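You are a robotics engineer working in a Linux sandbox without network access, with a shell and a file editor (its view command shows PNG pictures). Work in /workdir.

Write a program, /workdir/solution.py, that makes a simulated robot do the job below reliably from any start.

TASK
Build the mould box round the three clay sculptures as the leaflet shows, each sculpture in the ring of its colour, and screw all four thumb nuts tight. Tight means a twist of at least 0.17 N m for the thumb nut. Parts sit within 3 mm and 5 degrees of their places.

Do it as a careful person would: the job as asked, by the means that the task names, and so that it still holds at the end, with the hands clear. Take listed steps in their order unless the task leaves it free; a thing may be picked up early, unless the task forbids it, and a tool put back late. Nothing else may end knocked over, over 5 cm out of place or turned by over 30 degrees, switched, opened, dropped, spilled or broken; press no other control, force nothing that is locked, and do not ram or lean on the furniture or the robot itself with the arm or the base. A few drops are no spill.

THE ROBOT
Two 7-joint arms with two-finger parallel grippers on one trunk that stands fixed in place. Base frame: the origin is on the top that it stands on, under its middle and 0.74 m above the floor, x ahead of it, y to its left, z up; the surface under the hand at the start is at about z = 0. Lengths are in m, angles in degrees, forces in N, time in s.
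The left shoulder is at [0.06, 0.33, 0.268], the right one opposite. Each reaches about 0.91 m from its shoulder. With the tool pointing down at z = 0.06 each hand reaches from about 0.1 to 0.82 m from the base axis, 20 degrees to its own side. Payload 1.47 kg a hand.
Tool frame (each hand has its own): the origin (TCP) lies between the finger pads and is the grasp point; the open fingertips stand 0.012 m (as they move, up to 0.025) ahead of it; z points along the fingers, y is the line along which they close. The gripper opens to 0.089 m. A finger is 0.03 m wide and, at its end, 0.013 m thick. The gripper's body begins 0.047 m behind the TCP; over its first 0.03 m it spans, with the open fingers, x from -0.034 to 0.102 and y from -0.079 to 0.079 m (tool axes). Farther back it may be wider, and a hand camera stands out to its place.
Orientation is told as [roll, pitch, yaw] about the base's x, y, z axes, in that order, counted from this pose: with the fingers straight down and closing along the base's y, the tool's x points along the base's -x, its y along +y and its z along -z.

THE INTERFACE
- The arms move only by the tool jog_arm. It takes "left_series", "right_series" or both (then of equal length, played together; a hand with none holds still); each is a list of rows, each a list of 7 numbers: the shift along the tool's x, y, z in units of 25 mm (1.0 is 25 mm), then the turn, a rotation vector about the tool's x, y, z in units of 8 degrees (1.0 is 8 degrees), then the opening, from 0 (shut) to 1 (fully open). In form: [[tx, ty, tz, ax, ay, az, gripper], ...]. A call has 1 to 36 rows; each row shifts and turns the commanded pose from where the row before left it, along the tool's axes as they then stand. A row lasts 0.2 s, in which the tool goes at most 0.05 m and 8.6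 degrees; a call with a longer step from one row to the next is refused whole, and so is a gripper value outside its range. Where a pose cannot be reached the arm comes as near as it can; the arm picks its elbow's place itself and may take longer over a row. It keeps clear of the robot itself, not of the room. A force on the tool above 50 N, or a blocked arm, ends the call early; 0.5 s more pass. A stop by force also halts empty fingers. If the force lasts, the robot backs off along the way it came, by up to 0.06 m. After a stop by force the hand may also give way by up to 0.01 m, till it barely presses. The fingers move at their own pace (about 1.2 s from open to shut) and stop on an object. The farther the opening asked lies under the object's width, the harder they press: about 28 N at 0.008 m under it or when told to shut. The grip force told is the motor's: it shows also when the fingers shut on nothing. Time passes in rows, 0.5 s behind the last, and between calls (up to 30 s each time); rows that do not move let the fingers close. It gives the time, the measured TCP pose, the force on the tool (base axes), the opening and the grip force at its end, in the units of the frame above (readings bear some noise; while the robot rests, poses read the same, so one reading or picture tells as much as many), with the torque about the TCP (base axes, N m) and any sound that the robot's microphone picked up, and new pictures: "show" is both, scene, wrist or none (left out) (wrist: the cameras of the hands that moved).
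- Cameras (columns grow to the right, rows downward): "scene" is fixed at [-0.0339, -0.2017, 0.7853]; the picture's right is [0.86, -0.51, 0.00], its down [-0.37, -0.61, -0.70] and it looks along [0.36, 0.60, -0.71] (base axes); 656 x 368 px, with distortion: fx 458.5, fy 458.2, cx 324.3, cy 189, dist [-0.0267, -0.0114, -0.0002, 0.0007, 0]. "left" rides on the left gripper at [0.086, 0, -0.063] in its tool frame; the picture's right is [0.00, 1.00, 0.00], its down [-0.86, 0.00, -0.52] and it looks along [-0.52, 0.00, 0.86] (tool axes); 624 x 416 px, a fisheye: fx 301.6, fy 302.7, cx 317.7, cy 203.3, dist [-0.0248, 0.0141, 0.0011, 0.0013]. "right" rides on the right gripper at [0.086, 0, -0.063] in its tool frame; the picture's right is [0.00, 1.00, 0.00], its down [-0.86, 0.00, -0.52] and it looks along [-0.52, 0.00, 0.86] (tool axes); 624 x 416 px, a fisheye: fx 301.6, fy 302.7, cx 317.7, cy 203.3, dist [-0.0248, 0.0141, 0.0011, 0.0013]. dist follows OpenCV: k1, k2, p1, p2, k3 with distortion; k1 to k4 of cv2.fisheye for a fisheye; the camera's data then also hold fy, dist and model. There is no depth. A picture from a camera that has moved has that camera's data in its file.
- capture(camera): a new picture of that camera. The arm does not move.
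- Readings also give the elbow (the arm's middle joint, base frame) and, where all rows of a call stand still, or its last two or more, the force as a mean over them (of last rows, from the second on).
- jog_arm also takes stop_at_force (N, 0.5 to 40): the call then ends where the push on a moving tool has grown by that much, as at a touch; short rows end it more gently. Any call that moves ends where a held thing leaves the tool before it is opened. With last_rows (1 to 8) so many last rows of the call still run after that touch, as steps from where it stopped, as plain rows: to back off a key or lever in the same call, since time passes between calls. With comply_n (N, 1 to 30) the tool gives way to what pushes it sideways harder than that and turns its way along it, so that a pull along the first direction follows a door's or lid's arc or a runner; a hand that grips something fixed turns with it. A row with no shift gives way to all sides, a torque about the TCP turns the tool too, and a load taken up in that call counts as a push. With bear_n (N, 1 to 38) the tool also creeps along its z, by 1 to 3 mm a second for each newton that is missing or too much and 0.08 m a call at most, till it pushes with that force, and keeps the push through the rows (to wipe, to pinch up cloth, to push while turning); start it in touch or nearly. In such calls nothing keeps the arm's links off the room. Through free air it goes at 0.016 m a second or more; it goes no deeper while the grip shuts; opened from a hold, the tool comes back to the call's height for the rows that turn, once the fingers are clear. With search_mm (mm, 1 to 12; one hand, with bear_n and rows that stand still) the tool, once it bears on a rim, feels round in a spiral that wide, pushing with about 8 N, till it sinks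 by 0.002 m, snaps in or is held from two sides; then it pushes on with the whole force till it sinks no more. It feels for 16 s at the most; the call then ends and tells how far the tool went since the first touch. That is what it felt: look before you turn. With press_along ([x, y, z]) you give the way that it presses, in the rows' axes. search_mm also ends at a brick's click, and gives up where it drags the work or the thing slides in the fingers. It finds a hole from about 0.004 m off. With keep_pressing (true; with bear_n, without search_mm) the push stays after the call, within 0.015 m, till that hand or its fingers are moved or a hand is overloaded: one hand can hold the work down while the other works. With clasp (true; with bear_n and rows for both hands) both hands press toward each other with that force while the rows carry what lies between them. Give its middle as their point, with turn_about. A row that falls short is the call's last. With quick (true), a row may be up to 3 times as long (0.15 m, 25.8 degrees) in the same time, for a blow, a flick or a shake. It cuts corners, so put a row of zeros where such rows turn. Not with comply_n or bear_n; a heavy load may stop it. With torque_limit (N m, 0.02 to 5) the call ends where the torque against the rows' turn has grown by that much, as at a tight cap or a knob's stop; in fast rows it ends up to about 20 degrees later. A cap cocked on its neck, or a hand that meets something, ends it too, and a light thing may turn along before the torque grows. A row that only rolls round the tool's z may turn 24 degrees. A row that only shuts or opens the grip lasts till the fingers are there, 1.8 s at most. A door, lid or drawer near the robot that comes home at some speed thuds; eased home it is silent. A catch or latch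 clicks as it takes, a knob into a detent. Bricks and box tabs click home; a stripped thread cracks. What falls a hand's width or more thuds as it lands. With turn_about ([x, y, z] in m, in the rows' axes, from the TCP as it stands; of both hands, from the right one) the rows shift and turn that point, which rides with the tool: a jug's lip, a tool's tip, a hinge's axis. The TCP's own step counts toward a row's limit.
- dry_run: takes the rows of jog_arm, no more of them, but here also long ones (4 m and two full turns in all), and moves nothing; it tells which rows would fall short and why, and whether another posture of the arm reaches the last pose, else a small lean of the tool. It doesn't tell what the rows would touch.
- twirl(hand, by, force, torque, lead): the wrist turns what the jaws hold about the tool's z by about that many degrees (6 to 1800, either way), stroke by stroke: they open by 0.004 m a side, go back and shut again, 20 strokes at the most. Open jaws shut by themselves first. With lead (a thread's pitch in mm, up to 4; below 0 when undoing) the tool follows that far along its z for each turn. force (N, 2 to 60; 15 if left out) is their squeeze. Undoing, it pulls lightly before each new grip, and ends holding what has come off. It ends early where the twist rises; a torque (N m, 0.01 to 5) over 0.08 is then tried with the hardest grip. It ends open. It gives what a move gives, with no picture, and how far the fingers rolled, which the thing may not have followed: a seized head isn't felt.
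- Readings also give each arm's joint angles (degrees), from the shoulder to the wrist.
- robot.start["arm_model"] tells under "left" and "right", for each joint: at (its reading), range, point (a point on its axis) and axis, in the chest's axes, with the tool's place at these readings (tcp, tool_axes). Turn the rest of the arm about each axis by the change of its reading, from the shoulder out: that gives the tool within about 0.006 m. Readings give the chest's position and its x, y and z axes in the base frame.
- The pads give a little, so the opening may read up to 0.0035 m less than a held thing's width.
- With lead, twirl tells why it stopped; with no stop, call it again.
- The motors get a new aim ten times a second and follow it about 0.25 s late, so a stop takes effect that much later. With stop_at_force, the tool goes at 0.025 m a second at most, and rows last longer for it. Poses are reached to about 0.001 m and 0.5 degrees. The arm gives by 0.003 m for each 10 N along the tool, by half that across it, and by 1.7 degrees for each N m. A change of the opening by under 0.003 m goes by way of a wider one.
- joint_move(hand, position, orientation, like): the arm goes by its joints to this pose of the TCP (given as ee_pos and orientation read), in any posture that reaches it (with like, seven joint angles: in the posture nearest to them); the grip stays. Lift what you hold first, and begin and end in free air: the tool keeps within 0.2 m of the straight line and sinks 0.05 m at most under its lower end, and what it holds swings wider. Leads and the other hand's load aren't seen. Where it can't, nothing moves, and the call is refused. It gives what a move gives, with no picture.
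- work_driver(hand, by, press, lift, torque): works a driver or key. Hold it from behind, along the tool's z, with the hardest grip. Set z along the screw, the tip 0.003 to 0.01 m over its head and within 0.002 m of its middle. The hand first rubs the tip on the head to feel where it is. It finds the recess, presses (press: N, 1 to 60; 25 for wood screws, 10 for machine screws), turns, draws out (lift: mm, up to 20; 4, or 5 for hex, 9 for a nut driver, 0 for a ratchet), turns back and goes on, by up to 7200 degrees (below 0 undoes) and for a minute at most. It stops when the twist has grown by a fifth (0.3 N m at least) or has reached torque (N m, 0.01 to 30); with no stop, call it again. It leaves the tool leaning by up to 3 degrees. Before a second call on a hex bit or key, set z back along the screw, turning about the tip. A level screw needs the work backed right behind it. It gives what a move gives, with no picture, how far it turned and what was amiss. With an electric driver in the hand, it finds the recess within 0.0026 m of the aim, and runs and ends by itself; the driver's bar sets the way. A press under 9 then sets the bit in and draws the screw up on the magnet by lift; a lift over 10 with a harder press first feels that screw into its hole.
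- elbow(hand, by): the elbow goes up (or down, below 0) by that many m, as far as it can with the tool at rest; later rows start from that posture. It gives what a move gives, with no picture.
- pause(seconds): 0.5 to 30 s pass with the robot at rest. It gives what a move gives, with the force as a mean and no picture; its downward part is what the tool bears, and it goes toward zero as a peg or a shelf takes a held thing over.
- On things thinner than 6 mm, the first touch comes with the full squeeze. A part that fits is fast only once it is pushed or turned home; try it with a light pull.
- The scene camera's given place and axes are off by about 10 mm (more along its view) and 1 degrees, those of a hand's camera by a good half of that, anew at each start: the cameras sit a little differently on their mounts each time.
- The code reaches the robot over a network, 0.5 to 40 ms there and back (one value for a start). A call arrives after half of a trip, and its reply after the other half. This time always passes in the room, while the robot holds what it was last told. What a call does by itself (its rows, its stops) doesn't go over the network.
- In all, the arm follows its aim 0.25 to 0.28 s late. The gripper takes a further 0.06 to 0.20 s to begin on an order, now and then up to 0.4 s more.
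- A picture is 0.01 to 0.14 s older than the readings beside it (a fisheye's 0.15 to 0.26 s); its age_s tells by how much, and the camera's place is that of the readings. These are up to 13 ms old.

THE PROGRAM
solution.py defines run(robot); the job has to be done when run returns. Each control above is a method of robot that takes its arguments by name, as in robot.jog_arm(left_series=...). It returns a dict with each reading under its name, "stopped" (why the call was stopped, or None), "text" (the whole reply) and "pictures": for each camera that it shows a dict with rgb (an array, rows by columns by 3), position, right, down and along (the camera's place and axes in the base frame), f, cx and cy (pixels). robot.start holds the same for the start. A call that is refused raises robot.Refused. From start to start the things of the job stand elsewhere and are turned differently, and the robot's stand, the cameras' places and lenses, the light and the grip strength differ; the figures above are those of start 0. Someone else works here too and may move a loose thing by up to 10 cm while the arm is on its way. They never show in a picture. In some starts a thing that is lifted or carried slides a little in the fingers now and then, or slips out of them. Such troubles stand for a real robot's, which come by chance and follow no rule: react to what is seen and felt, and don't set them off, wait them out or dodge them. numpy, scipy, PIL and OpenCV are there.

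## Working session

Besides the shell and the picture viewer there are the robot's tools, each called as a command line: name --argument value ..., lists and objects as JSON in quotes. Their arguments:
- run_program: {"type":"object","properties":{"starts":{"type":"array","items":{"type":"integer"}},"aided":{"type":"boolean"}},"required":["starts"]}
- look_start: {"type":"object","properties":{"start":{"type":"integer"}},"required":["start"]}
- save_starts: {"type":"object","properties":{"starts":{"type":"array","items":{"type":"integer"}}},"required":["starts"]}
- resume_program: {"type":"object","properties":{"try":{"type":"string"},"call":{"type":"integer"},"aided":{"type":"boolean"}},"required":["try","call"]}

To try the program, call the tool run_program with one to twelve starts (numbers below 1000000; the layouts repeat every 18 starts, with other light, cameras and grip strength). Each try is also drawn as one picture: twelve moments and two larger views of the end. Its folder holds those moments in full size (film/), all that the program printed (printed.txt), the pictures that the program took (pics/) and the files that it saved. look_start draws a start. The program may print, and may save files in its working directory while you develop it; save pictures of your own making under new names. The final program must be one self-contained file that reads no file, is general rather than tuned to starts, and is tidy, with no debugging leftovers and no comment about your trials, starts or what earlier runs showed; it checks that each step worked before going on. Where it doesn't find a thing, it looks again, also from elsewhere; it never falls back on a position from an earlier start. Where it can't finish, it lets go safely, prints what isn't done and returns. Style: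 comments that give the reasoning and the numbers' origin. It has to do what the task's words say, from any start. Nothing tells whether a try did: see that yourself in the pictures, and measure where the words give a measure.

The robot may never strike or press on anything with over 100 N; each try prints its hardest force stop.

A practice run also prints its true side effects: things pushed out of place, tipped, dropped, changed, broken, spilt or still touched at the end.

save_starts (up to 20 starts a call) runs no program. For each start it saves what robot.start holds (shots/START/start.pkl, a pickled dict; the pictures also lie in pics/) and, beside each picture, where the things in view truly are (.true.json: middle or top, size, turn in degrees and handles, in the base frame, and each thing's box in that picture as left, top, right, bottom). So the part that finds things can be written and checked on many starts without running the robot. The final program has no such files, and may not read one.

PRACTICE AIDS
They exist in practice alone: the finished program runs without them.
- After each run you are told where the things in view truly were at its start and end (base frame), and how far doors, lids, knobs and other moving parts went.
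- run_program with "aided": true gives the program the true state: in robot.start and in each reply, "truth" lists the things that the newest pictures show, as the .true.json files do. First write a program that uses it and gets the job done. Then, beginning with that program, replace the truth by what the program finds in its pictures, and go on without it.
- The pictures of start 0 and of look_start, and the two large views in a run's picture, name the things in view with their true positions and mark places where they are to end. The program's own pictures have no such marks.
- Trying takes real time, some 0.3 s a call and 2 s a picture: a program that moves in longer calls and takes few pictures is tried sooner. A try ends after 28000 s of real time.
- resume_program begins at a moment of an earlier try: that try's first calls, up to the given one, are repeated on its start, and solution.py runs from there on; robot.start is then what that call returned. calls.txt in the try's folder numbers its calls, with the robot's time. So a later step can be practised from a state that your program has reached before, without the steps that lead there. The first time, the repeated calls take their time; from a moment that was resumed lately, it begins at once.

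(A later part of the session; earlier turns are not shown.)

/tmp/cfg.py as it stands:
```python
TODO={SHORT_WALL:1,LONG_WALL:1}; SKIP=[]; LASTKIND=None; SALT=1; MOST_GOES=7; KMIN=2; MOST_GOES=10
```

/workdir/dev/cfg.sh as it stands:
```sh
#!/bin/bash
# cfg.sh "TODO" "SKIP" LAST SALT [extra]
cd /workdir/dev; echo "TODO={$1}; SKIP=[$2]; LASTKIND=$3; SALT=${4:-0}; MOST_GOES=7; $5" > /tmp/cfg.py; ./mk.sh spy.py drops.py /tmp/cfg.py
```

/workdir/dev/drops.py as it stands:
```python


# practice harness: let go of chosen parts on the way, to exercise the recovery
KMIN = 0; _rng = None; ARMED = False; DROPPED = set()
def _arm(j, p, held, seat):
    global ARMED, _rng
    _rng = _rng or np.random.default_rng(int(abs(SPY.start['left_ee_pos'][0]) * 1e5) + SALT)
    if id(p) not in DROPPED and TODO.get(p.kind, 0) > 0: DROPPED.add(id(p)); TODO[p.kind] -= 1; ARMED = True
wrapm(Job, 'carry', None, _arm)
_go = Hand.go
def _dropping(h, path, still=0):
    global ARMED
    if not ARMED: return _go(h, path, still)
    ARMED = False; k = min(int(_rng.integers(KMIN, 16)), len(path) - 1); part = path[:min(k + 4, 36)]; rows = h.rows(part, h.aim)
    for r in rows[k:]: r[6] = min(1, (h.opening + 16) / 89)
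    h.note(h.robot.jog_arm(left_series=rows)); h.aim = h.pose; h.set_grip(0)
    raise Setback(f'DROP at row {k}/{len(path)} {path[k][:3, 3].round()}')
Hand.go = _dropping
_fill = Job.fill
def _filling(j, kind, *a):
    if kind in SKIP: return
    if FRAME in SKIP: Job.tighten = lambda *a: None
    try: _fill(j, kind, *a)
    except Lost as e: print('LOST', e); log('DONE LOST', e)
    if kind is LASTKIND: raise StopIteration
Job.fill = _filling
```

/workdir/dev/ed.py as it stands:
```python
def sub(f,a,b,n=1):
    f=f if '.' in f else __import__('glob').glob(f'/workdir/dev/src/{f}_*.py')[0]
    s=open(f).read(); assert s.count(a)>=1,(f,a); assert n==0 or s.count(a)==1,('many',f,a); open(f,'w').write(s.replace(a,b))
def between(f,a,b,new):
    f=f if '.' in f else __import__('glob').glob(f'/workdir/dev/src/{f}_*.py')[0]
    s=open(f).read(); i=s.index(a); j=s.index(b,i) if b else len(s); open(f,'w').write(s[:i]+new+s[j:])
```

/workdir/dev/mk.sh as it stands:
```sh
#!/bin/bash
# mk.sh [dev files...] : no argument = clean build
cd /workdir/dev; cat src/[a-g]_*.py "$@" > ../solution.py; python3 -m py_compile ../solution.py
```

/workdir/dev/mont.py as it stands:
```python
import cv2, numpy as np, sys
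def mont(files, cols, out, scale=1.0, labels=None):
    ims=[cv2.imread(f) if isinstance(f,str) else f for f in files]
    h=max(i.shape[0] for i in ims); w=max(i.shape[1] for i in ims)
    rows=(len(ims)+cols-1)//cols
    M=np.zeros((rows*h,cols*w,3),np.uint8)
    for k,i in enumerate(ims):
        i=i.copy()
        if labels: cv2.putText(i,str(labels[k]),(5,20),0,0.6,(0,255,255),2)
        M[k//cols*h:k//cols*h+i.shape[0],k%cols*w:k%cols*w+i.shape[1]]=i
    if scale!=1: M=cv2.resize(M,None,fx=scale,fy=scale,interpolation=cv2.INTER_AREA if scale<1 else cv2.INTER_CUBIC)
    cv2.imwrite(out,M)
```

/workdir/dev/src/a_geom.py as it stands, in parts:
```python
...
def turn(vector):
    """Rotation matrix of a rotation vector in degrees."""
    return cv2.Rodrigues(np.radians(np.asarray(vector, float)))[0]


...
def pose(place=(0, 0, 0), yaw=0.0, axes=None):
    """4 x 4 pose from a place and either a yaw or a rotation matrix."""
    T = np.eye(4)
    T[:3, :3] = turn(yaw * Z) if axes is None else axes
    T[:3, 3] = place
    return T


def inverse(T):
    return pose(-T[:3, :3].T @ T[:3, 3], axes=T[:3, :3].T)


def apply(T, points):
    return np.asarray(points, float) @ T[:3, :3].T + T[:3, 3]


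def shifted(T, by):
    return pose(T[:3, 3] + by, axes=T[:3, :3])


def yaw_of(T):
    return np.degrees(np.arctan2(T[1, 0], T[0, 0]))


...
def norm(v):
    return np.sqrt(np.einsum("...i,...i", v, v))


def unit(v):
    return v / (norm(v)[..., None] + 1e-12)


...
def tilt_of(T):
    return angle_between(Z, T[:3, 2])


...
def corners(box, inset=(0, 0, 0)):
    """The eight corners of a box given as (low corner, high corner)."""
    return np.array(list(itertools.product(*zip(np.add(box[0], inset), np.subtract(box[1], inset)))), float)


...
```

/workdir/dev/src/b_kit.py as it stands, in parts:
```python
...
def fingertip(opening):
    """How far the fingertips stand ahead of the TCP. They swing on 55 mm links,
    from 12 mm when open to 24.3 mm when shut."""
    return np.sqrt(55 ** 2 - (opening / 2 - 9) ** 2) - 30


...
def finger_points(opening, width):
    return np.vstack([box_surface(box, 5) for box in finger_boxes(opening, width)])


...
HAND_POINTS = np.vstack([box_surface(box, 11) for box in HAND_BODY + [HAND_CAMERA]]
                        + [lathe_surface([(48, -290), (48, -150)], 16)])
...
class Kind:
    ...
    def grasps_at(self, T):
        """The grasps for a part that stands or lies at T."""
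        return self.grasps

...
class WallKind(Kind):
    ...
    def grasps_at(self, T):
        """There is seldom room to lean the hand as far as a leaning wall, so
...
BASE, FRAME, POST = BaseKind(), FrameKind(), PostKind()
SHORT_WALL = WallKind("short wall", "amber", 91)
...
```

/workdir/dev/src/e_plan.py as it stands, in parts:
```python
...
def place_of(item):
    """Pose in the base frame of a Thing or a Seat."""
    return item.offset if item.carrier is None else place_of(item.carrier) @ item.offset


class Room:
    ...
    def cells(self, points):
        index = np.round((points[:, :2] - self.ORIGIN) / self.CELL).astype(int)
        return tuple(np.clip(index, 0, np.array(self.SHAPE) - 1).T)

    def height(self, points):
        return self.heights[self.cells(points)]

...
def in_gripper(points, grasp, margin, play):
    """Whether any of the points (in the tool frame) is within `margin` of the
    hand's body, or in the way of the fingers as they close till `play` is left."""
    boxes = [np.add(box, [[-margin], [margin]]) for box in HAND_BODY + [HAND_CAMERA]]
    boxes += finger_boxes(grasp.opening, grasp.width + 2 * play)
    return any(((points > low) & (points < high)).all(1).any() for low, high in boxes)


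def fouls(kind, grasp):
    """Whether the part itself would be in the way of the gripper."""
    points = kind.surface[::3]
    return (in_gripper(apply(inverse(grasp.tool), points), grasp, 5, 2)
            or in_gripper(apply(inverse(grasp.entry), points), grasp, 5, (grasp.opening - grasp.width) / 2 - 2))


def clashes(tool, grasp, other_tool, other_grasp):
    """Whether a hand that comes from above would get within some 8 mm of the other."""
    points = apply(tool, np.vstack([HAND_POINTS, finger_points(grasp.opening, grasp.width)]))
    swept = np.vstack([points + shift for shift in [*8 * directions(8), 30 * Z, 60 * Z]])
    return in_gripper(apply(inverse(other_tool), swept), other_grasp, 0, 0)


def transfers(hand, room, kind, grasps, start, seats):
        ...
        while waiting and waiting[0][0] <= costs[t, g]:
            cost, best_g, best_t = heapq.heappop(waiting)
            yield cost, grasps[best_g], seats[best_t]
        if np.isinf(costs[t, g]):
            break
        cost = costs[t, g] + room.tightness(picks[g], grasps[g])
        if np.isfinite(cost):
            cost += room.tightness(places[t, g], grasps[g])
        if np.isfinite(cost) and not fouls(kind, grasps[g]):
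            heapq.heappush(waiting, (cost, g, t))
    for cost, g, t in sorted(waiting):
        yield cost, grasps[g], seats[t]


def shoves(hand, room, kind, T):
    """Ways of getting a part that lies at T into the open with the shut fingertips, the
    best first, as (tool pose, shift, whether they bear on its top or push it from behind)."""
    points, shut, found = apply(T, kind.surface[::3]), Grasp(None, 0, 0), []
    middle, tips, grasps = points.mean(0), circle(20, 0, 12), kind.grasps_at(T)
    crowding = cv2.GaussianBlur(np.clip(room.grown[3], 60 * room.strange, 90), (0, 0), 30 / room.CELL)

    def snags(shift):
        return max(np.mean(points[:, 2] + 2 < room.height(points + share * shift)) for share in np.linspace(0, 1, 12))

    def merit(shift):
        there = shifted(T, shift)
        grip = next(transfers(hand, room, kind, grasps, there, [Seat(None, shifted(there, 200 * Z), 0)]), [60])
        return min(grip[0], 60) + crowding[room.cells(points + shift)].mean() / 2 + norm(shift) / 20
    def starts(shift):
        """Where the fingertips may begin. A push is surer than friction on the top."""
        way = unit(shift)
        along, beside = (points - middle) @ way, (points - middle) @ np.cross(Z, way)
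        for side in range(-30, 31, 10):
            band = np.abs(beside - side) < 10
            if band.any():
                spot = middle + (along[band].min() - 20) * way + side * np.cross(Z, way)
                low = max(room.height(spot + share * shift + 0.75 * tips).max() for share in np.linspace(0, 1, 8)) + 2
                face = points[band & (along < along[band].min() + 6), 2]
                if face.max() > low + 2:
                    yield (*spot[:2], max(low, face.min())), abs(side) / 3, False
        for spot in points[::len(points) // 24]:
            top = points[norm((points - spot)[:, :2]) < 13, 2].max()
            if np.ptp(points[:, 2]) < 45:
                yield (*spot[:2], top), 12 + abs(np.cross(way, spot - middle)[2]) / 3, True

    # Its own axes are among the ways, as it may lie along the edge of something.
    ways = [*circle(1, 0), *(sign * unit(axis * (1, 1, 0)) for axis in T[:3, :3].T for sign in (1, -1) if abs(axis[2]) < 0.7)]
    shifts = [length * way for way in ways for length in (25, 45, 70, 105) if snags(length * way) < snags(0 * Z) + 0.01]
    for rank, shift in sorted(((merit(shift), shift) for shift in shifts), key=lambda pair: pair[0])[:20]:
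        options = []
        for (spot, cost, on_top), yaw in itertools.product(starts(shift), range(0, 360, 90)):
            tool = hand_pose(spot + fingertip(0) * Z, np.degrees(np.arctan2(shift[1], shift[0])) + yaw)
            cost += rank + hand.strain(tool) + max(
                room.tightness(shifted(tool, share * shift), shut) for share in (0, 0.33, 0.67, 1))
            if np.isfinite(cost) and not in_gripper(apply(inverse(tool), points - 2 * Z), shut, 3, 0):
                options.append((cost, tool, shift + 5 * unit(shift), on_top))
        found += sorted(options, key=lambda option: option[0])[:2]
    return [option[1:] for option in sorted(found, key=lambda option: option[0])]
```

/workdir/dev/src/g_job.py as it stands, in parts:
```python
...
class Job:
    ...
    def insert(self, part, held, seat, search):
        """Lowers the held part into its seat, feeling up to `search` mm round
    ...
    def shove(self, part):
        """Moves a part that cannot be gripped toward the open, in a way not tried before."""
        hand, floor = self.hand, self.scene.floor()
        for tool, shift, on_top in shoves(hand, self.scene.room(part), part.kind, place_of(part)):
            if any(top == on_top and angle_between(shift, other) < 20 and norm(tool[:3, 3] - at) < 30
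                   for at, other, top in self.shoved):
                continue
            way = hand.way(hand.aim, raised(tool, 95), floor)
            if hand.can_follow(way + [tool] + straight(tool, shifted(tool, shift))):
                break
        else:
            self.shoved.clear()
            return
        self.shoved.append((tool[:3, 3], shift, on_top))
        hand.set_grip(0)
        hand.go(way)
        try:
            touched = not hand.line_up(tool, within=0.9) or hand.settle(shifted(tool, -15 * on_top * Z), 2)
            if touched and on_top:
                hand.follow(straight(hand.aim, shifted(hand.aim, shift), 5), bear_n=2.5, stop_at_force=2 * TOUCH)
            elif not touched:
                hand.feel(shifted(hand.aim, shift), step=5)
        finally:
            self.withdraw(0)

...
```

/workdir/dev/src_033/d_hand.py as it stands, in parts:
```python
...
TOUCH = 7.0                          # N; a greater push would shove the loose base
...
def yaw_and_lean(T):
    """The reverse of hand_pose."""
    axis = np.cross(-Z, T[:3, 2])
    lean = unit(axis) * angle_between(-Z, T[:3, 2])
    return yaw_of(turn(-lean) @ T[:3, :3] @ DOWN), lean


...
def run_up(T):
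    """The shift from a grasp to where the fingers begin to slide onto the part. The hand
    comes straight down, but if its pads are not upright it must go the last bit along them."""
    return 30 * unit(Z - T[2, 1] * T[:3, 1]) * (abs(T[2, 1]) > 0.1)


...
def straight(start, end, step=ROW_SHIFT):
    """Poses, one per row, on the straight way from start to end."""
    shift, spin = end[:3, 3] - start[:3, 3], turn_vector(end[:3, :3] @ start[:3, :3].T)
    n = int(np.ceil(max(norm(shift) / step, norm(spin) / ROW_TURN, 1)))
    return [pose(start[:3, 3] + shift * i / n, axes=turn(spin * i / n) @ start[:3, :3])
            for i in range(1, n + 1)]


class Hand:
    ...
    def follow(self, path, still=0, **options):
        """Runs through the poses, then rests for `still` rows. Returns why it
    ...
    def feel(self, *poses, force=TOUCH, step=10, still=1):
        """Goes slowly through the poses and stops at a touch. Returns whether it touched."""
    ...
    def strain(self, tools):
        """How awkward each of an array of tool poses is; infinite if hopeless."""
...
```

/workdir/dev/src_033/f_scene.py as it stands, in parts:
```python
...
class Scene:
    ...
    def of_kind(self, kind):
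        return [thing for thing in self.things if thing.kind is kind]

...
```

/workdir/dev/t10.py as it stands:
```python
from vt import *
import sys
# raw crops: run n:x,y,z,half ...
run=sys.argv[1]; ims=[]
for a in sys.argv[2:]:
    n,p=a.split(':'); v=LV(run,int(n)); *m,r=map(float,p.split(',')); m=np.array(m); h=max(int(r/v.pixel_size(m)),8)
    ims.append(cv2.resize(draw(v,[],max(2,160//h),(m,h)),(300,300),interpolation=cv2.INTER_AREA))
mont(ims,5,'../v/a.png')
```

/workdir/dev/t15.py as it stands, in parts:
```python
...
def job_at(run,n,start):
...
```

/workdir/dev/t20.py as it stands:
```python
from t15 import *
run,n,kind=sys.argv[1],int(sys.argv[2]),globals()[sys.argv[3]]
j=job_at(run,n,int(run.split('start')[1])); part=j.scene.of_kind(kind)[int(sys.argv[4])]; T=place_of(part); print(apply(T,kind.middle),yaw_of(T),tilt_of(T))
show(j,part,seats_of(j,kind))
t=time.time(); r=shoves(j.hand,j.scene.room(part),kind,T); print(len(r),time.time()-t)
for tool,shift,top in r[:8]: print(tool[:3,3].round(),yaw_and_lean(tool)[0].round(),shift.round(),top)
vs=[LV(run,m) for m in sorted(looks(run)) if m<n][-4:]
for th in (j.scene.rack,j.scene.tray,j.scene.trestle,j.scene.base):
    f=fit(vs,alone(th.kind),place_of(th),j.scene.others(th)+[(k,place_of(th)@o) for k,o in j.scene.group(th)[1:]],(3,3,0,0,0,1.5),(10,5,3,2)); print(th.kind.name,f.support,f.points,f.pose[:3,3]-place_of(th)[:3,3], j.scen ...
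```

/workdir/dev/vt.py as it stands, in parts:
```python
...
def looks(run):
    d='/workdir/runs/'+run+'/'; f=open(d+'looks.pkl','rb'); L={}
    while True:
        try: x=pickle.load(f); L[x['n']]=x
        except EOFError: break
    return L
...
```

```bash
cd /workdir/dev; python3 t15.py 033_start69 272 SHORT_WALL 0;  python3 t15.py 033_start69 272 SHORT_WALL 1; echo; python3 t20.py 033_start65 423 LONG_WALL 0 | head -10;  python3 t20.py 033_start65 423 LONG_WALL 1 | head -10; echo;  python3 t20.py 033_start70 278 SHORT_WALL 0 | head -8;python3 t20.py 033_start70 278 SHORT_WALL 1 | head -8
```

```text
no way was found to grip the short wall 0.6
short wall 0.5 goal w 5 [ 392.   64.   88. -161.    0.    0.    0.] [ 268.    6.   97. -172.    0.    0.    0.] 0.1

[211.97 701.28  55.7 ] -59.056058259406385 27.87973005129354
no way was found to grip the long wall 0.9
40 9.380920648574829
[236. 743. 111.] -120.0 [-55. -95.   0.] False
[243. 732. 111.] -135.0 [-78. -78.   0.] False
[269. 686. 111.] -105.0 [-106.   28.    0.] False
[236. 743. 111.] -120.0 [-37. -65.   0.] False
[243. 732. 111.] -135.0 [-53. -53.   0.] False
[236. 743. 111.] -30.0 [-55. -95.   0.] False
[227. 756. 111.] -105.0 [ -28. -106.    0.] False
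[216.45 723.37  45.  ] -58.96083715094752 0.00011459665254114654
no way was found to grip the long wall 0.3
0 3.143244504928589
rack 0.9957537154989384 471 [0.   0.01 0.  ] True
tray 1.0 42 [ 0.94 -0.16  0.  ] True
trestle 0.0 9 [0. 0. 0.] True
base 0.797752808988764 238 [-0.58  0.65  0.  ] True

[117.68 722.1   45.  ] -122.74857559429849 0.00011459665254114654
short wall 0.4 goal w 5 [ 396.   82.   88. -204.    0.    0.    0.] [ 275.    6.   97. -181.    0.    0.    0.] 0.1
22 1.3154661655426025
[137. 710.  46.] -33.0 [-25.  16.  -0.] False
[138. 711.  46.] -30.0 [-26.  15.   0.] False
[138. 711.  46.] 150.0 [-26.  15.   0.] False
[137. 710.  46.] 147.0 [-25.  16.  -0.] False
[135. 705.  46.] -45.0 [-21.  21.   0.] False
[240.43 560.26  11.43] 32.89318673721971 103.86771545053716
no way was found to grip the short wall 0.1
40 3.8349976539611816
[172. 542.  27.] 105.0 [29.  8.  0.] False
[183. 527.  31.] 120.0 [26. 15.  0.] False
[210. 537.  42.] -57.0 [-92. -60.  -0.] True
[278. 626.  26.] 135.0 [-35. -35.   0.] False
[210. 537.  42.] -60.0 [-95. -55.   0.] True
```

```bash
cd /workdir/dev; cat > t23.py <<'EOF'
from t15 import *
run,n,kind=sys.argv[1],int(sys.argv[2]),globals()[sys.argv[3]]
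j=job_at(run,n,int(run.split('start')[1])); part=j.scene.of_kind(kind)[int(sys.argv[4])]; T=place_of(part); print(apply(T,kind.middle),yaw_of(T),tilt_of(T))
room=j.scene.room(part); h=j.hand; out=[]
for g in kind.grasps_at(T):
    P=T@g.entry; s=float(h.strain(P))
    if not np.isfinite(s): continue
    fingers=apply(P,finger_points(g.opening,g.width)); body=apply(P,HAND_POINTS)-6*Z
    d=lambda p:(p[:,2]-room.grown[0][room.cells(p)]).min()
    out.append((min(d(fingers),0)+min(d(body),0),d(fingers),d(body),s,fouls(kind,g),g.width,g.opening,P[:3,3],yaw_and_lean(P)))
out.sort(key=lambda o:-o[0]+o[3]/100)
for o in out[:14]: print(' '.join(str(np.round(x,1)) if not isinstance(x,tuple) else str(np.round(np.r_[x[0],x[1]])) for x in o[1:]))
print(apply(T,corners(kind.blocks[0]))[::2]); print([place_of(p)[:3,3] for p in j.scene.of_kind(POST)])
EOF
python3 t23.py 033_start69 272 SHORT_WALL 0
```

```text
[317.7  555.95  31.5 ] 19.94459803812326 38.14631484663278Traceback (most recent call last):
  File "/workdir/dev/t23.py", line 12, in <module>
    for o in out[:14]: print(' '.join(str(np.round(x,1)) if not isinstance(x,tuple) else str(np.round(np.r_[x[0],x[1]])) for x in o[1:]))
                             ~~~~~~~~^^^^^^^^^^^^^^^^^^^^^^^^^^^^^^^^^^^^^^^^^^^^^^^^^^^^^^^^^^^^^^^^^^^^^^^^^^^^^^^^^^^^^^^^^^^^^^^^^^^
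  File "/workdir/dev/t23.py", line 12, in <genexpr>
    for o in out[:14]: print(' '.join(str(np.round(x,1)) if not isinstance(x,tuple) else str(np.round(np.r_[x[0],x[1]])) for x in o[1:]))
                                          ~~~~~~~~^^^^^
    return _wrapfunc(a, 'round', decimals=decimals, out=out)
    return _wrapit(obj, method, *args, **kwds)
    result = getattr(arr, method)(*args, **kwds)
numpy._core._exceptions._UFuncOutputCastingError: Cannot cast ufunc 'multiply' output from dtype('float64') to dtype('bool') with casting rule 'same_kind'
```

```bash
cd /workdir/dev; sed -i 's/s,fouls(kind,g),g.width/s,int(fouls(kind,g)),g.width/' t23.py; python3 t23.py 033_start69 272 SHORT_WALL 0
```

```text
[317.7  555.95  31.5 ] 19.94459803812326 38.14631484663278
-5.6 6.9 10.4 0 5 28.0 [293.4 524.7  65.4] [-161.   20.   -1.    0.]
-7.7 1.7 9.8 0 5 28.0 [295.2 525.3  65.5] [-160.   18.    6.   -0.]
-7.7 4.2 15.7 0 5 28.0 [295.2 525.3  65.5] [20. 18.  6. -0.]
-5.6 -2.7 16.4 0 5 28.0 [293.4 524.7  65.4] [19. 20. -1.  0.]
-8.9 7.3 10.1 0 5 28.0 [301.1 526.2  67. ] [-161.   20.   -1.    0.]
-8.9 -2.4 16.2 0 5 28.0 [301.1 526.2  67. ] [19. 20. -1.  0.]
-8.6 -6.3 10.0 0 5 28.0 [297.  526.   65.4] [-159.   15.   14.   -0.]
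-8.6 -6.3 16.0 0 5 28.0 [297.  526.   65.4] [21. 15. 14. -0.]
-15.7 -0.8 20.4 1 5 28.0 [352.8 582.   20.8] [28. -2. 48.  0.]
-6.9 -10.8 9.7 0 5 28.0 [302.7 526.7  67.1] [-160.   18.    6.   -0.]
-17.8 31.3 11.0 1 5 39.4 [348.9 583.8  23.6] [ 20. -10.  28.   0.]
-6.9 -10.8 15.8 0 5 28.0 [302.7 526.7  67.1] [20. 18.  6. -0.]
-18.0 8.5 4.0 1 5 39.4 [347.3 583.2  24.4] [-160.   -8.   21.    0.]
-18.0 38.6 9.7 1 5 39.4 [347.3 583.2  24.4] [20. -8. 21.  0.]
[[267.24 561.83  -1.59]
 [265.89 565.52   1.5 ]
 [352.78 592.87  -1.42]
 [351.43 596.56   1.67]]
[array([237.87, 499.12,  14.  ]), array([338.72, 524.43,  14.  ]), array([376.33, 373.21,  14.  ]), array([276.3 , 347.43,  14.  ])]
```

```bash
cd /workdir/dev; cat > e7.py <<'EOF'
from ed import *
between('b','        hinge, pivot = unit(np.cross(Z, T[:3, 1]','        return grasps\n\n\nclass FrameKind','''        up, pivot = T[:3, 1] * np.sign(T[2, 1]), (fingertip(5) - 11) * Z
        grasps = list(self.grasps)
        for grasp, angle in itertools.product(self.grasps, (min(lean, 50), lean / 2)):
            axes = T[:3, :3] @ grasp.tool[:3, :3]
            if grasp.width == 5 and axes[2, 2] < 0:
                # The hand keeps to the open side; the finger behind the wall clears its top by 4 mm.
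                spin, slope = turn(angle * unit(np.cross(Z, up)) @ axes), np.tan(np.radians(angle))
                aside = (1 + 4 * slope) * np.sign(up @ axes[:, 1]) * Y
                grasps.append(grasp._replace(opening=15 + 28 * slope, cost=grasp.cost + angle / 8,
                                             slant=pose(pivot + spin @ (aside - pivot), axes=spin)))
''')
EOF
python3 e7.py; python3 t23.py 033_start69 272 SHORT_WALL 0;  python3 t15.py 033_start69 272 SHORT_WALL 0
```

```text
[317.7  555.95  31.5 ] 19.94459803812326 38.14631484663278
3.0 4.0 9.8 0 5 24.7 [301.9 528.8  67.9] [-160.   18.    6.   -0.]
2.2 5.0 9.8 0 5 24.7 [294.5 527.4  66.3] [-160.   18.    6.   -0.]
1.8 9.3 10.2 0 5 24.7 [300.4 528.3  67.8] [-161.   20.   -1.    0.]
0.2 7.7 10.5 0 5 24.7 [292.7 526.8  66.2] [-161.   20.   -1.    0.]
2.2 5.0 15.7 0 5 24.7 [294.5 527.4  66.3] [20. 18.  6. -0.]
3.0 6.6 15.8 0 5 24.7 [301.9 528.8  67.9] [20. 18.  6. -0.]
1.8 8.6 16.2 0 5 24.7 [300.4 528.3  67.8] [19. 20. -1.  0.]
0.2 -5.4 16.4 0 5 24.7 [292.7 526.8  66.2] [19. 20. -1.  0.]
2.9 -5.5 10.0 0 5 24.7 [296.2 528.1  66.2] [-159.   15.   14.   -0.]
2.9 -5.5 15.9 0 5 24.7 [296.2 528.1  66.2] [21. 15. 14. -0.]
-12.8 10.9 0.3 0 5 37.0 [292.3 533.4  66.3] [-160.    0.   -0.    0.]
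-12.8 3.6 6.0 0 5 37.0 [292.3 533.4  66.3] [20.  0. -0.  0.]
-13.2 13.9 1.5 0 5 37.0 [298.2 534.2  67.8] [-160.    3.   -7.    0.]
-13.2 6.6 7.3 0 5 37.0 [298.2 534.2  67.8] [20.  3. -7.  0.]
[[267.24 561.83  -1.59]
 [265.89 565.52   1.5 ]
 [352.78 592.87  -1.42]
 [351.43 596.56   1.67]]
[array([237.87, 499.12,  14.  ]), array([338.72, 524.43,  14.  ]), array([376.33, 373.21,  14.  ]), array([276.3 , 347.43,  14.  ])]
short wall 28.3 rest [191. 687.   5.] tilt 0 w 5 [ 305.   40.   66. -201.   15.  -14.    0.] [ 348.   69.   85. -166.    2.   -7.    0.] 0.6
short wall 0.4 goal w 5 [ 380.   70.   88. -167.    0.    0.    0.] [ 268.    6.   97. -172.    0.    0.    0.] 0.1
```

```bash
cd /workdir/dev; ./cfg.sh "SHORT_WALL:2,LONG_WALL:2" "ACORN,PUMPKIN,COTTAGE" LONG_WALL 2 "KMIN=1; MOST_GOES=9"; sed -i 's/_rng.integers(KMIN, 16)/_rng.integers(KMIN, 14)/' drops.py; ./mk.sh spy.py drops.py /tmp/cfg.py
```

```text
(no output)
```

run_program --starts '[72,75]' --aided true

```text
start 72: the program ran to its end; ended at 1198 s after 742 calls; force stops 0; side effects: none; picture: runs/034_start72/film.png
truly, at the start (base frame, m): mould box base middle [0.265, 0.441, 0.057], turned -92.0 degrees; clay cottage middle [0.208, 0.282, 0.028], turned -103.0 degrees; clay pumpkin middle [0.102, 0.194, 0.017], turned -81.0 degrees; clay acorn middle [0.168, 0.142, 0.019], turned -71.0 degrees; corner post middle [0.447, 0.272, 0.048], turned -99.0 degrees; corner post middle [0.439, 0.221, 0.048], turned -99.0 degrees; corner post middle [0.431, 0.17, 0.048], turned -99.0 degrees; corner post middle [0.422, 0.118, 0.048], turned -99.0 degrees; short wall middle [0.112, 0.708, 0.045], turned -118.0 degrees; short wall middle [0.149, 0.688, 0.045], turned -118.0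 degrees; long wall middle [0.186, 0.668, 0.045], turned -118.0 degrees; long wall middle [0.223, 0.648, 0.045], turned -118.0 degrees; clamp frame middle [0.427, 0.683, 0.018], turned -106.0 degrees; pouring funnel middle [0.312, 0.25, 0.039], turned -99.0 degrees; depth pin middle [0.299, 0.172, 0.031], turned -99.0 degrees; thumb nut middle [0.386, 0.288, 0.015], turned -99.0 degrees
truly, at the end (base frame, m): mould box base middle [0.265, 0.441, 0.057], turned -92.0 degrees; clay cottage middle [0.208, 0.282, 0.028], turned -103.0 degrees; clay pumpkin middle [0.102, 0.194, 0.017], turned -81.0 degrees; clay acorn middle [0.168, 0.142, 0.019], turned -71.0 degrees; corner post middle [0.215, 0.52, 0.054], turned -93.0 degrees; corner post middle [0.319, 0.517, 0.054], turned 176.0 degrees; corner post middle [0.21, 0.364, 0.054], turned -3.0 degrees; corner post middle [0.314, 0.36, 0.054], turned 87.0 degrees; short wall middle [0.262, 0.362, 0.054], turned -2.0 degrees; short wall middle [0.266, 0.519, 0.054], turned -2.0 degrees; long wall middle [0.213, 0.443, 0.054], turned -92.0 degrees; long wall middle [0.317, 0.438, 0.054], turned -92.0 degrees; clamp frame middle [0.427, 0.683, 0.018], turned -106.0 degrees; pouring funnel middle [0.312, 0.251, 0.039], turned -99.0 degrees; depth pin middle [0.299, 0.172, 0.031], turned -99.0 degrees; thumb nut middle [0.386, 0.288, 0.015], turned -99.0 degrees
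short wall: DROP at row 6/22 [159. 685. 233.]
short wall: no way was found to grip the short wall
short wall: DROP at row 4/22 [113. 710. 212.]
short wall: stopped in row 10 (left hand): the held thing left the tool; the commanded pose is now the measured one
short wall: no way was found to grip the short wall
short wall: no way was found to grip the short wall
short wall: no way was found to grip the short wall
short wall: no way was found to grip the short wall
short wall: no way was found to grip the short wall
long wall: DROP at row 10/19 [307. 582. 232.]
long wall: DROP at row 5/19 [194. 667. 235.]
test over

start 75: the program ran to its end; ended at 1127 s after 648 calls; force stops 0; side effects: none; picture: runs/034_start75/film.png
truly, at the start (base frame, m): mould box base middle [0.292, 0.422, 0.057], turned -87.0 degrees; clay cottage middle [0.151, 0.262, 0.028], turned -56.0 degrees; clay pumpkin middle [0.167, 0.185, 0.017], turned -62.0 degrees; clay acorn middle [0.215, 0.117, 0.019], turned -77.0 degrees; corner post middle [0.413, 0.268, 0.048], turned -90.0 degrees; corner post middle [0.413, 0.216, 0.048], turned -90.0 degrees; corner post middle [0.413, 0.164, 0.048], turned -90.0 degrees; corner post middle [0.413, 0.112, 0.048], turned -90.0 degrees; short wall middle [0.175, 0.644, 0.045], turned -69.0 degrees; short wall middle [0.215, 0.659, 0.045], turned -69.0 degrees; long wall middle [0.254, 0.674, 0.045], turned -69.0 degrees; long wall middle [0.293, 0.689, 0.045], turned -69.0 degrees; clamp frame middle [0.456, 0.671, 0.018], turned -84.0 degrees; pouring funnel middle [0.283, 0.225, 0.039], turned -90.0 degrees; depth pin middle [0.283, 0.145, 0.031], turned -90.0 degrees; thumb nut middle [0.35, 0.274, 0.015], turned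 -90.0 degrees
truly, at the end (base frame, m): mould box base middle [0.291, 0.422, 0.057], turned -87.0 degrees; clay cottage middle [0.151, 0.262, 0.028], turned -56.0 degrees; clay pumpkin middle [0.167, 0.185, 0.017], turned -62.0 degrees; clay acorn middle [0.215, 0.117, 0.019], turned -77.0 degrees; corner post middle [0.235, 0.497, 0.054], turned -87.0 degrees; corner post middle [0.34, 0.503, 0.054], turned -177.0 degrees; corner post middle [0.244, 0.341, 0.054], turned 1.0 degrees; corner post middle [0.347, 0.347, 0.054], turned 93.0 degrees; short wall middle [0.296, 0.343, 0.054], turned -177.0 degrees; short wall middle [0.246, 0.673, 0.051], turned -70.0 degrees; long wall middle [0.268, 0.68, 0.045], turned -70.0 degrees; long wall middle [0.372, 0.667, 0.018], turned -70.0 degrees; clamp frame middle [0.457, 0.672, 0.018], turned -83.0 degrees; pouring funnel middle [0.283, 0.225, 0.039], turned -90.0 degrees; depth pin middle [0.283, 0.145, 0.031], turned -90.0 degrees; thumb nut middle [0.35, 0.218, 0.015], turned -90.0 degrees
short wall: DROP at row 2/33 [176. 643. 170.]
short wall: DROP at row 2/32 [215. 658. 170.]
short wall: no way was found to grip the short wall
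short wall: no way was found to grip the short wall
short wall: no way was found to grip the short wall
short wall: no way was found to grip the short wall
short wall: no way was found to grip the short wall
short wall: no way was found to grip the short wall
short wall: no way was found to grip the short wall
short wall: no way was found to grip the short wall
LOST the short wall could not be fitted
long wall: DROP at row 9/20 [347. 625. 233.]
long wall: no way was found to grip the long wall
long wall: no way was found to grip the long wall
long wall: no way was found to grip the long wall
long wall: the fingers touched something above the long wall
long wall: the fingers touched something above the long wall
long wall: the fingers touched something above the long wall
long wall: the fingers touched something above the long wall
long wall: the fingers touched something above the long wall
long wall: the fingers touched something above the long wall
long wall: the fingers touched something above the long wall
long wall: the fingers touched something above the long wall
LOST the long wall could not be fitted
test over
```

```bash
cd /workdir/dev; cat > ev3.sh <<'EOF'
#!/bin/bash
# tersest: drops, plans, setbacks and the last hunt before each
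grep -nE "^(SETBACK|DONE|HUNT|PLAN|INSERTED .* False)|capture" /workdir/runs/$1/log.txt | awk -F: -v a=${2:-23} -v b=${3:-99999} '$1>=a && $1<=b' | awk '/capture/{match($0,/#[0-9]+/); c=substr($0,RSTART,RLENGTH); next} /HUNT/{h=$0 " " c; next} {if(h)print h; h=""; print}' | sed -E "s/(HUNT \w+) \[[^]]*\]/\1/; s/ +/ /g; s/\[ /[/g; s/([0-9])\.([] ,])/\1\2/g; s/; the commanded.*//; s/stopped in //; s/\(left hand\)//; s/ cpu.*//; s/SETBACK/!!/; s/ yaw ([-0-9]+)\.[0-9] tilt/ y\1 t/; s/\| err \[[^]]*\] yaw [-0-9.]+ tilt/|/; s/array//g; s/no way was found to grip the.*/no way/; s/(short|long) wall/\1/; s/([0-9])\.[0-9]/\1/g; s/[(),]//g" | cut -c1-${W:-130}
EOF
chmod +x ev3.sh; n=$(grep -n "DROP" ../runs/034_start72/log.txt | head -1 | cut -d: -f1); ./ev3.sh 034_start72 $n; echo; n=$(grep -n "DROP" ../runs/034_start75/log.txt | head -1 | cut -d: -f1); ./ev3.sh 034_start75 $n
```

```text
209:!! DROP at row 6/22 [159 685 233]
267:HUNT True short [175 672 57 ] y-118 t 22 | 23 #186
268:!! no way
269:DONE False short 277s
270:PLAN short cost 0 goal 5 21 [382 82 88 -201 0 0 0] [281 42 97 -224 0 0 0]
285:!! DROP at row 4/22 [113 710 212]
322:PLAN short cost 0 goal 5 21 [381 81 88 -200 0 0 0] [281 42 97 -224 0 0 0]
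336:!! row 10 : the held thing left the tool
378:HUNT True short [86 723 15] y-118 t 68 | 110 #253
379:!! no way
380:DONE False short 378s
420:HUNT True short [170 677 52 ] y62 t 33 | 33 #274
421:!! no way
422:PLAN shoves 16 0 [177 748 46] [-55 -95 0] False 4
477:HUNT True short [103 600 17] y60 t 90 | 90 #305
478:PLAN short cost 21 AIR 80 89 [247 83 23 -202 1 3 0] [311 -39 325 -51 -17 -14 0]
519:PLAN short cost 1 goal 5 21 [297 -35 347 -235 0 -0 0] [280 42 97 -224 0 0 0]
575:DONE True short 620s
612:HUNT True short [86 723 16] y-118 t 68 | 110 #406
613:!! no way
614:PLAN shoves 40 0 [138 696 51] [-44 24 -0] False 6
662:HUNT True short [72 731 13 ] y-118 t 73 | 106 #435
663:!! no way
664:PLAN shoves 40 0 [141 771 46] [-95 -55 0] False 6
718:HUNT True short [65 730 2] y61 t 89 | 90 #467
719:!! no way
720:PLAN shoves 40 32 [107 783 26] [-55 -95 0] False 5
770:HUNT True short [12 642 2] y59 t 90 | 90 #497
771:PLAN short cost 17 AIR 80 89 [316 99 18 -219 -0 0 0] [295 -36 326 -54 -0 -0 0]
806:PLAN short cost 2 goal 5 21 [296 -36 351 -235 0 0 0] [205 9 97 -191 0 0 0]
856:DONE True short 955s
857:PLAN long cost 0 goal 5 21 [358 62 88 -181 0 0 0] [279 23 97 -115 0 0 0]
872:!! DROP at row 10/19 [307 582 232]
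911:HUNT True long [288 576 72] y-139 t 34 | 35 #602
912:PLAN long cost 6 goal 5 21 [360 47 108 -186 4 34 0] [279 23 97 -115 0 0 0]
960:DONE True long 1052s
961:PLAN long cost 3 goal 5 21 [362 68 88 -187 1 7 0] [191 37 97 -129 -6 5 0]
976:!! DROP at row 5/19 [194 667 235]
1015:HUNT True long [219 692 22] y-97 t 90 | 90 #671
1016:PLAN long cost 14 AIR 80 89 [451 68 38 -166 -1 -0 0] [256 -20 326 -70 -0 0 0]
1050:PLAN long cost 4 goal 5 21 [283 -32 348 -59 -6 -4 0] [191 37 97 -129 -6 5 0]
1103:DONE True long 1198s

201:!! DROP at row 2/33 [176 643 170]
236:PLAN short cost 0 goal 5 21 [335 70 88 -139 0 0 0] [237 3 97 -180 0 0 0]
274:DONE True short 292s
275:PLAN short cost 1 goal 5 21 [363 65 88 -134 0 0 0] [283 37 97 -214 0 0 0]
290:!! DROP at row 2/32 [215 658 170]
329:HUNT True short [233 666 51 ] y111 t 33 | 34 #233
330:!! no way
331:PLAN shoves 0 0 [] 9
369:HUNT True short [231 665 47] y111 t 34 | 34 #254
370:!! no way
371:PLAN shoves 0 0 [] 8
409:HUNT True short [233 666 51 ] y-68 t 33 | 34 #275
410:!! no way
411:PLAN shoves 0 0 [] 10
448:HUNT True short [233 666 51] y-68 t 34 | 34 #296
449:!! no way
450:PLAN shoves 0 0 [] 9
488:HUNT True short [233 666 51 ] y-68 t 33 | 34 #317
489:!! no way
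490:PLAN shoves 0 0 [] 10
528:HUNT True short [233 666 51 ] y-68 t 33 | 34 #338
529:!! no way
530:PLAN shoves 0 0 [] 11
568:HUNT True short [233 666 51 ] y111 t 33 | 34 #359
569:!! no way
570:PLAN shoves 0 0 [] 9
608:HUNT True short [230 665 46] y110 t 33 | 34 #380
609:!! no way
610:DONE LOST the short could not be fitted
611:PLAN long cost 1 goal 5 21 [428 57 88 -126 0 0 0] [299 18 97 -105 0 0 0]
626:!! DROP at row 9/20 [347 625 233]
667:HUNT True long [364 661 16] y104 t 71 | 72 #414
668:!! no way
669:DONE False long 812s
670:!! no way
671:DONE False long 812s
672:!! no way
673:PLAN shoves 40 0 [238 664 107] [95 55 0] False 1
719:PLAN long cost 1 goal 5 21 [401 60 88 -129 0 0 0] [299 18 97 -105 0 0 0]
728:!! the fingers touched something above the long
763:PLAN long cost 3 goal 5 21 [404 60 88 -309 0 0 0] [299 18 97 -285 0 0 0]
770:!! the fingers touched something above the long
805:PLAN long cost 4 goal 5 21 [420 62 88 -131 0 0 0] [306 23 97 -109 0 0 0]
812:!! the fingers touched something above the long
847:PLAN long cost 4 goal 5 21 [391 57 88 -126 0 0 0] [294 14 97 -101 0 0 0]
856:!! the fingers touched something above the long
891:PLAN long cost 5 goal 5 21 [392 57 88 -306 0 0 0] [293 14 97 -281 0 0 0]
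898:!! the fingers touched something above the long
933:PLAN long cost 6 goal 5 21 [409 60 87 -129 -12 9 0] [201 27 96 -114 -14 6 0]
938:!! the fingers touched something above the long
973:PLAN long cost 6 goal 5 21 [405 59 87 -128 12 -9 0] [298 18 96 -105 15 -4 0]
978:!! the fingers touched something above the long
1013:PLAN long cost 6 goal 5 21 [423 62 88 -311 0 0 0] [306 23 97 -289 0 0 0]
1022:!! the fingers touched something above the long
1025:DONE LOST the long could not be fitted
```

```bash
cd /workdir/dev; cat > e7.py <<'EOF'
from ed import *
sub('e','''                if face.max() > low + 2:
                    yield (*spot[:2], max(low, face.min())), abs(side) / 3, False
''','''                for rank, z in enumerate(np.arange(max(low, face.min()), face.max() - 2, 8)[:4]):
                    yield (*spot[:2], z), abs(side) / 3 + rank, False
''')
between('e','def fouls','def clashes','''def fouls(kind, grasp, T):
    """Whether the part at T would itself be in the way of the gripper, as that comes or closes."""
    points, entry = kind.surface[::3], T @ grasp.entry
    coming = [apply(inverse(shifted(entry, by)) @ T, points)
              for by in (0 * Z, run_up(entry) + 10 * Z, run_up(entry) + 40 * Z)]
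    return (in_gripper(apply(inverse(grasp.tool), points), grasp, 5, 2)
            or in_gripper(np.vstack(coming), grasp, 5, (grasp.opening - grasp.width) / 2 - 2))


''')
sub('e','not fouls(kind, grasps[g])','not fouls(kind, grasps[g], start)')
sub('e','''        return max(np.mean(points[:, 2] + 2 < room.height(points + share * shift)) for share in np.linspace(0, 1, 12))
''','''        """The share of it that would meet something on the way, or end off the bare table."""
        meets = max(np.mean(points[:, 2] + 2 < room.height(points + share * shift)) for share in np.linspace(0, 1, 12))
        return meets + room.strange[room.cells(points + shift)].mean() / 20
''')
EOF
python3 e7.py; sed -i 's/fouls(kind,g)/fouls(kind,g,T)/' t23.py; python3 - <<'EOF'
import sys; sys.path.insert(0,'.')
from vt import looks
for r,a,b in (('034_start75',233,260),('034_start72',274,290)):
    L=looks(r); print(r,[(n,[i for i,t in enumerate([t for t in L[n]['things'] if t[0]=='short wall']) if t[1] is not None and t[2] is None]) for n in L if a<=n<=b])
EOF
python3 t20.py 034_start75 236 SHORT_WALL 1 | head -11
```

```text
034_start75 [(233, [1]), (236, [1]), (239, [1]), (242, [1]), (245, [1]), (248, [1]), (251, [1]), (254, [1]), (257, [1]), (260, [1])]
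034_start72 [(274, [0]), (287, [0, 1]), (290, [0, 1])]
[233.63 666.86  51.03] 110.99249690465597 33.55214328574009
no way was found to grip the short wall 1.1
0 9.339329957962036
rack 0.9748427672955975 664 [0.28 0.04 0.  ] True
tray 0.0 78 [ 1.06 -0.14  0.  ] False
trestle 1.0 41 [-0.78  2.07  0.  ] True
base 0.8527272727272728 550 [0.27 0.17 0.  ] True
```

```bash
cd /workdir/dev; cat > t24.py <<'EOF'
from t15 import *
j=job_at('034_start75',236,75); kind=SHORT_WALL; part=j.scene.of_kind(kind)[1]; T=place_of(part); room=j.scene.room(part)
points=apply(T,kind.surface[::3]); 
print('start', np.mean(points[:,2]+2<room.height(points)))
for s in (1,-1):
  for L in (25,45,70,105):
    sh=s*L*unit(T[:3,0]*(1,1,0)); print(s,L,[round(np.mean(points[:,2]+2<room.height(points+a*sh)),3) for a in np.linspace(0,1,6)])
R=inverse(place_of(j.scene.rack)); print(apply(R@T,corners(kind.blocks[0])))
EOF
python3 t24.py; python3 t10.py 034_start75 224:233,666,50,130 227:233,666,50,130 230:233,666,50,130 233:233,666,50,130
```

```text
start 0.08795811518324607
1 25 [np.float64(0.088), np.float64(0.075), np.float64(0.08), np.float64(0.089), np.float64(0.082), np.float64(0.081)]
1 45 [np.float64(0.088), np.float64(0.07), np.float64(0.079), np.float64(0.065), np.float64(0.065), np.float64(0.067)]
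1 70 [np.float64(0.088), np.float64(0.073), np.float64(0.077), np.float64(0.062), np.float64(0.048), np.float64(0.041)]
1 105 [np.float64(0.088), np.float64(0.072), np.float64(0.062), np.float64(0.041), np.float64(0.029), np.float64(0.012)]
-1 25 [np.float64(0.088), np.float64(0.083), np.float64(0.072), np.float64(0.08), np.float64(0.075), np.float64(0.069)]
-1 45 [np.float64(0.088), np.float64(0.082), np.float64(0.066), np.float64(0.079), np.float64(0.062), np.float64(0.061)]
-1 70 [np.float64(0.088), np.float64(0.074), np.float64(0.065), np.float64(0.065), np.float64(0.061), np.float64(0.049)]
-1 105 [np.float64(0.088), np.float64(0.067), np.float64(0.065), np.float64(0.049), np.float64(0.038), np.float64(0.016)]
[[ 44.72 -20.45  16.55]
 [ 44.59  23.77  83.22]
 [ 44.69 -24.61  19.31]
 [ 44.55  19.6   85.98]
 [-46.28 -20.02  16.09]
 [-46.41  24.19  82.76]
 [-46.31 -24.19  18.85]
 [-46.45  20.03  85.52]]
```

View /workdir/v/a.png

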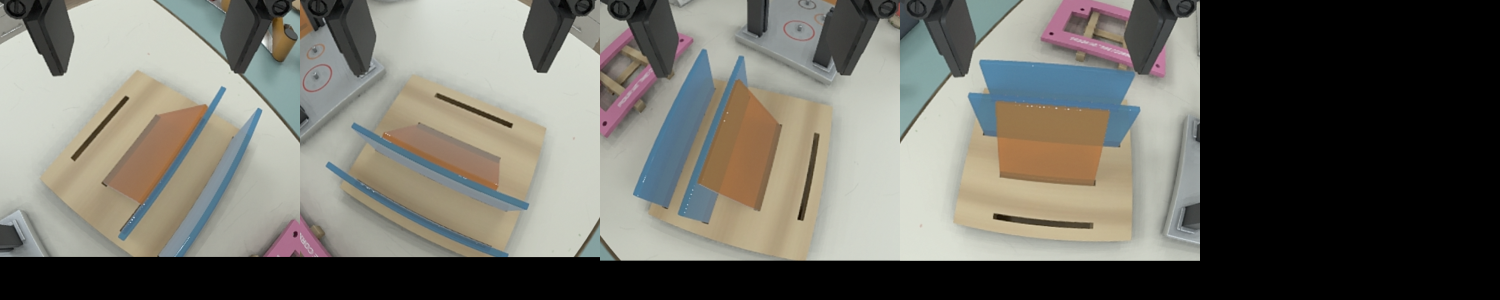

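```bash
cd /workdir/dev; cat > e7.py <<'EOF'
from ed import *
between('e','        for spot in points[::len(points) // 24]:','\n    # Its own axes','''        for spot in crest[::len(crest) // 12 + 1]:
            yield (*(spot + 6 * way)[:2], top + 2), 10 + abs(np.cross(way, spot - middle)[2]) / 3, True
''')
sub('e','''    crowding = cv2''','''    top = points[:, 2].max()
    crest = points[points[:, 2] > top - 4]
    crowding = cv2''')
sub('e','''key=lambda pair: pair[0])[:20]:
        options = []
''','''key=lambda pair: pair[0]):
        if len(found) > 50:
            break
        options = []
''')
sub('e','''        found += sorted(options, key=lambda option: option[0])[:2]
''','''        for on_top in (False, True):
            found += sorted((option for option in options if option[3] == on_top), key=lambda option: option[0])[:1]
''')
sub('g','''hand.follow(straight(hand.aim, shifted(hand.aim, shift), 5), bear_n=2.5, stop_at_force=2 * TOUCH)''',
'''hand.follow(straight(hand.aim, shifted(hand.aim, shift), norm(shift) / 30),
                            bear_n=2.5, stop_at_force=2 * TOUCH)''')
sub('g','''                hand.feel(shifted(hand.aim, shift), step=5)''','''                # No part takes over 1 N to slide, but a wooden stand might go at 3 N.
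                hand.feel(shifted(hand.aim, shift), force=2.2, step=5)''')
EOF
python3 e7.py; python3 t20.py 034_start75 236 SHORT_WALL 1 | head -11; python3 t20.py 034_start72 290 SHORT_WALL 1 | head -8;  python3 t20.py 033_start70 278 SHORT_WALL 1 | head -7; (python3 t16.py all > /tmp/all.txt 2>&1; cat /tmp/all.txt | tr '\n' ' ' | sed 's/  */ /g' | cut -c1-2500)
```

```text
[233.63 666.86  51.03] 110.99249690465597 33.55214328574009
no way was found to grip the short wall 1.0
52 12.065684795379639
[251. 672. 112.] -159.0 [-103.  -39.    0.] True
[250. 670. 112.] -75.0 [-106.  -28.    0.] True
[250. 663. 112.] -105.0 [-106.   28.    0.] True
[244. 678. 112.] -135.0 [-78. -78.   0.] True
[251. 672. 112.] -150.0 [-95. -55.   0.] True
[250. 672. 112.] -90.0 [-110.    0.    0.] True
[251. 672. 112.] -159.0 [-70. -27.   0.] True
[250. 670. 112.] -75.0 [-72. -19.   0.] True
[170.77 677.47  52.02] 62.072003705625 33.536357578123884
no way was found to grip the short wall 0.4
52 6.338010549545288
[204. 735.  67.] -120.0 [-55. -95.   0.] False
[140. 619.  67.] -118.0 [52. 97. -0.] False
[202. 736.  65.] -118.0 [-52. -97.   0.] False
[138. 620.  65.] -120.0 [55. 95.  0.] False
[171. 633. 114.] -90.0 [  0. 110.   0.] True
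[240.43 560.26  11.43] 32.89318673721971 103.86771545053716
no way was found to grip the short wall 0.1
13 2.8959288597106934
[278. 626.  26.] 150.0 [-15. -26.   0.] False
[172. 542.  27.] 105.0 [29.  8.  0.] False
[183. 527.  31.] 120.0 [26. 15.  0.] False
[278. 626.  26.] 135.0 [-35. -35.   0.] False
layout 0 acorn 9 goal 7>7 pumpkin 15 goal 15>15 cottage 12 goal 15>15 corner post 9 goal 7>7 layout 1 acorn 11 goal 7>7 pumpkin 16 goal 22>22 cottage 12 goal 22>22 layout 2 acorn 13 goal 0>0 pumpkin 14 goal 15>15 cottage 18 goal 22>22 corner post 9 goal 15>15 layout 3 acorn 10 goal 0>0 pumpkin 11 goal 7>7 cottage 15 goal 30>30 layout 4 acorn 15 goal 15>15 pumpkin 11 goal 7>7 cottage 16 goal 22>22 layout 5 acorn 17 goal 22>22 pumpkin 12 goal 15>15 cottage 22 goal 30>30 corner post 14 goal 15>15 layout 6 acorn 9 goal 7>7 pumpkin 18 goal 7>7 cottage 13 goal 22>22 thumb nut 12 goal 15>15 layout 7 acorn 14 goal 15>15 cottage 17 goal 22>22 thumb nut 10 goal 0>0 layout 8 acorn 17 goal 15>15 pumpkin 11 goal 7>7 cottage 32 rest t0 22>22 thumb nut 13 goal 15>15 layout 9 acorn 18 goal 22>22 pumpkin 12 goal 15>15 cottage 13 goal 22>22 layout 10 acorn 13 goal 0>0 pumpkin 12 goal 15>15 cottage 11 goal 22>22 layout 11 acorn 10 goal 7>7 pumpkin 10 goal 7>7 cottage 17 goal 22>22 thumb nut 13 goal 15>15 layout 12 acorn 9 goal 0>0 pumpkin 17 goal 22>22 cottage 13 goal 15>15 thumb nut 10 goal 0>0 layout 13 acorn 9 goal 0>0 corner post 11 goal 15>15 short wall 13 goal 22>22 short wall 20 restH t0 30>30 layout 14 acorn 10 goal 0>0 cottage 11 goal 15>15 layout 15 acorn 10 goal 0>0 pumpkin 12 goal 15>15 layout 16 acorn 9 goal 0>0 pumpkin 9 goal 7>7 cottage 12 goal 22>22 layout 17 acorn 14 goal 15>15 pumpkin 21 goal 22>22 
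```

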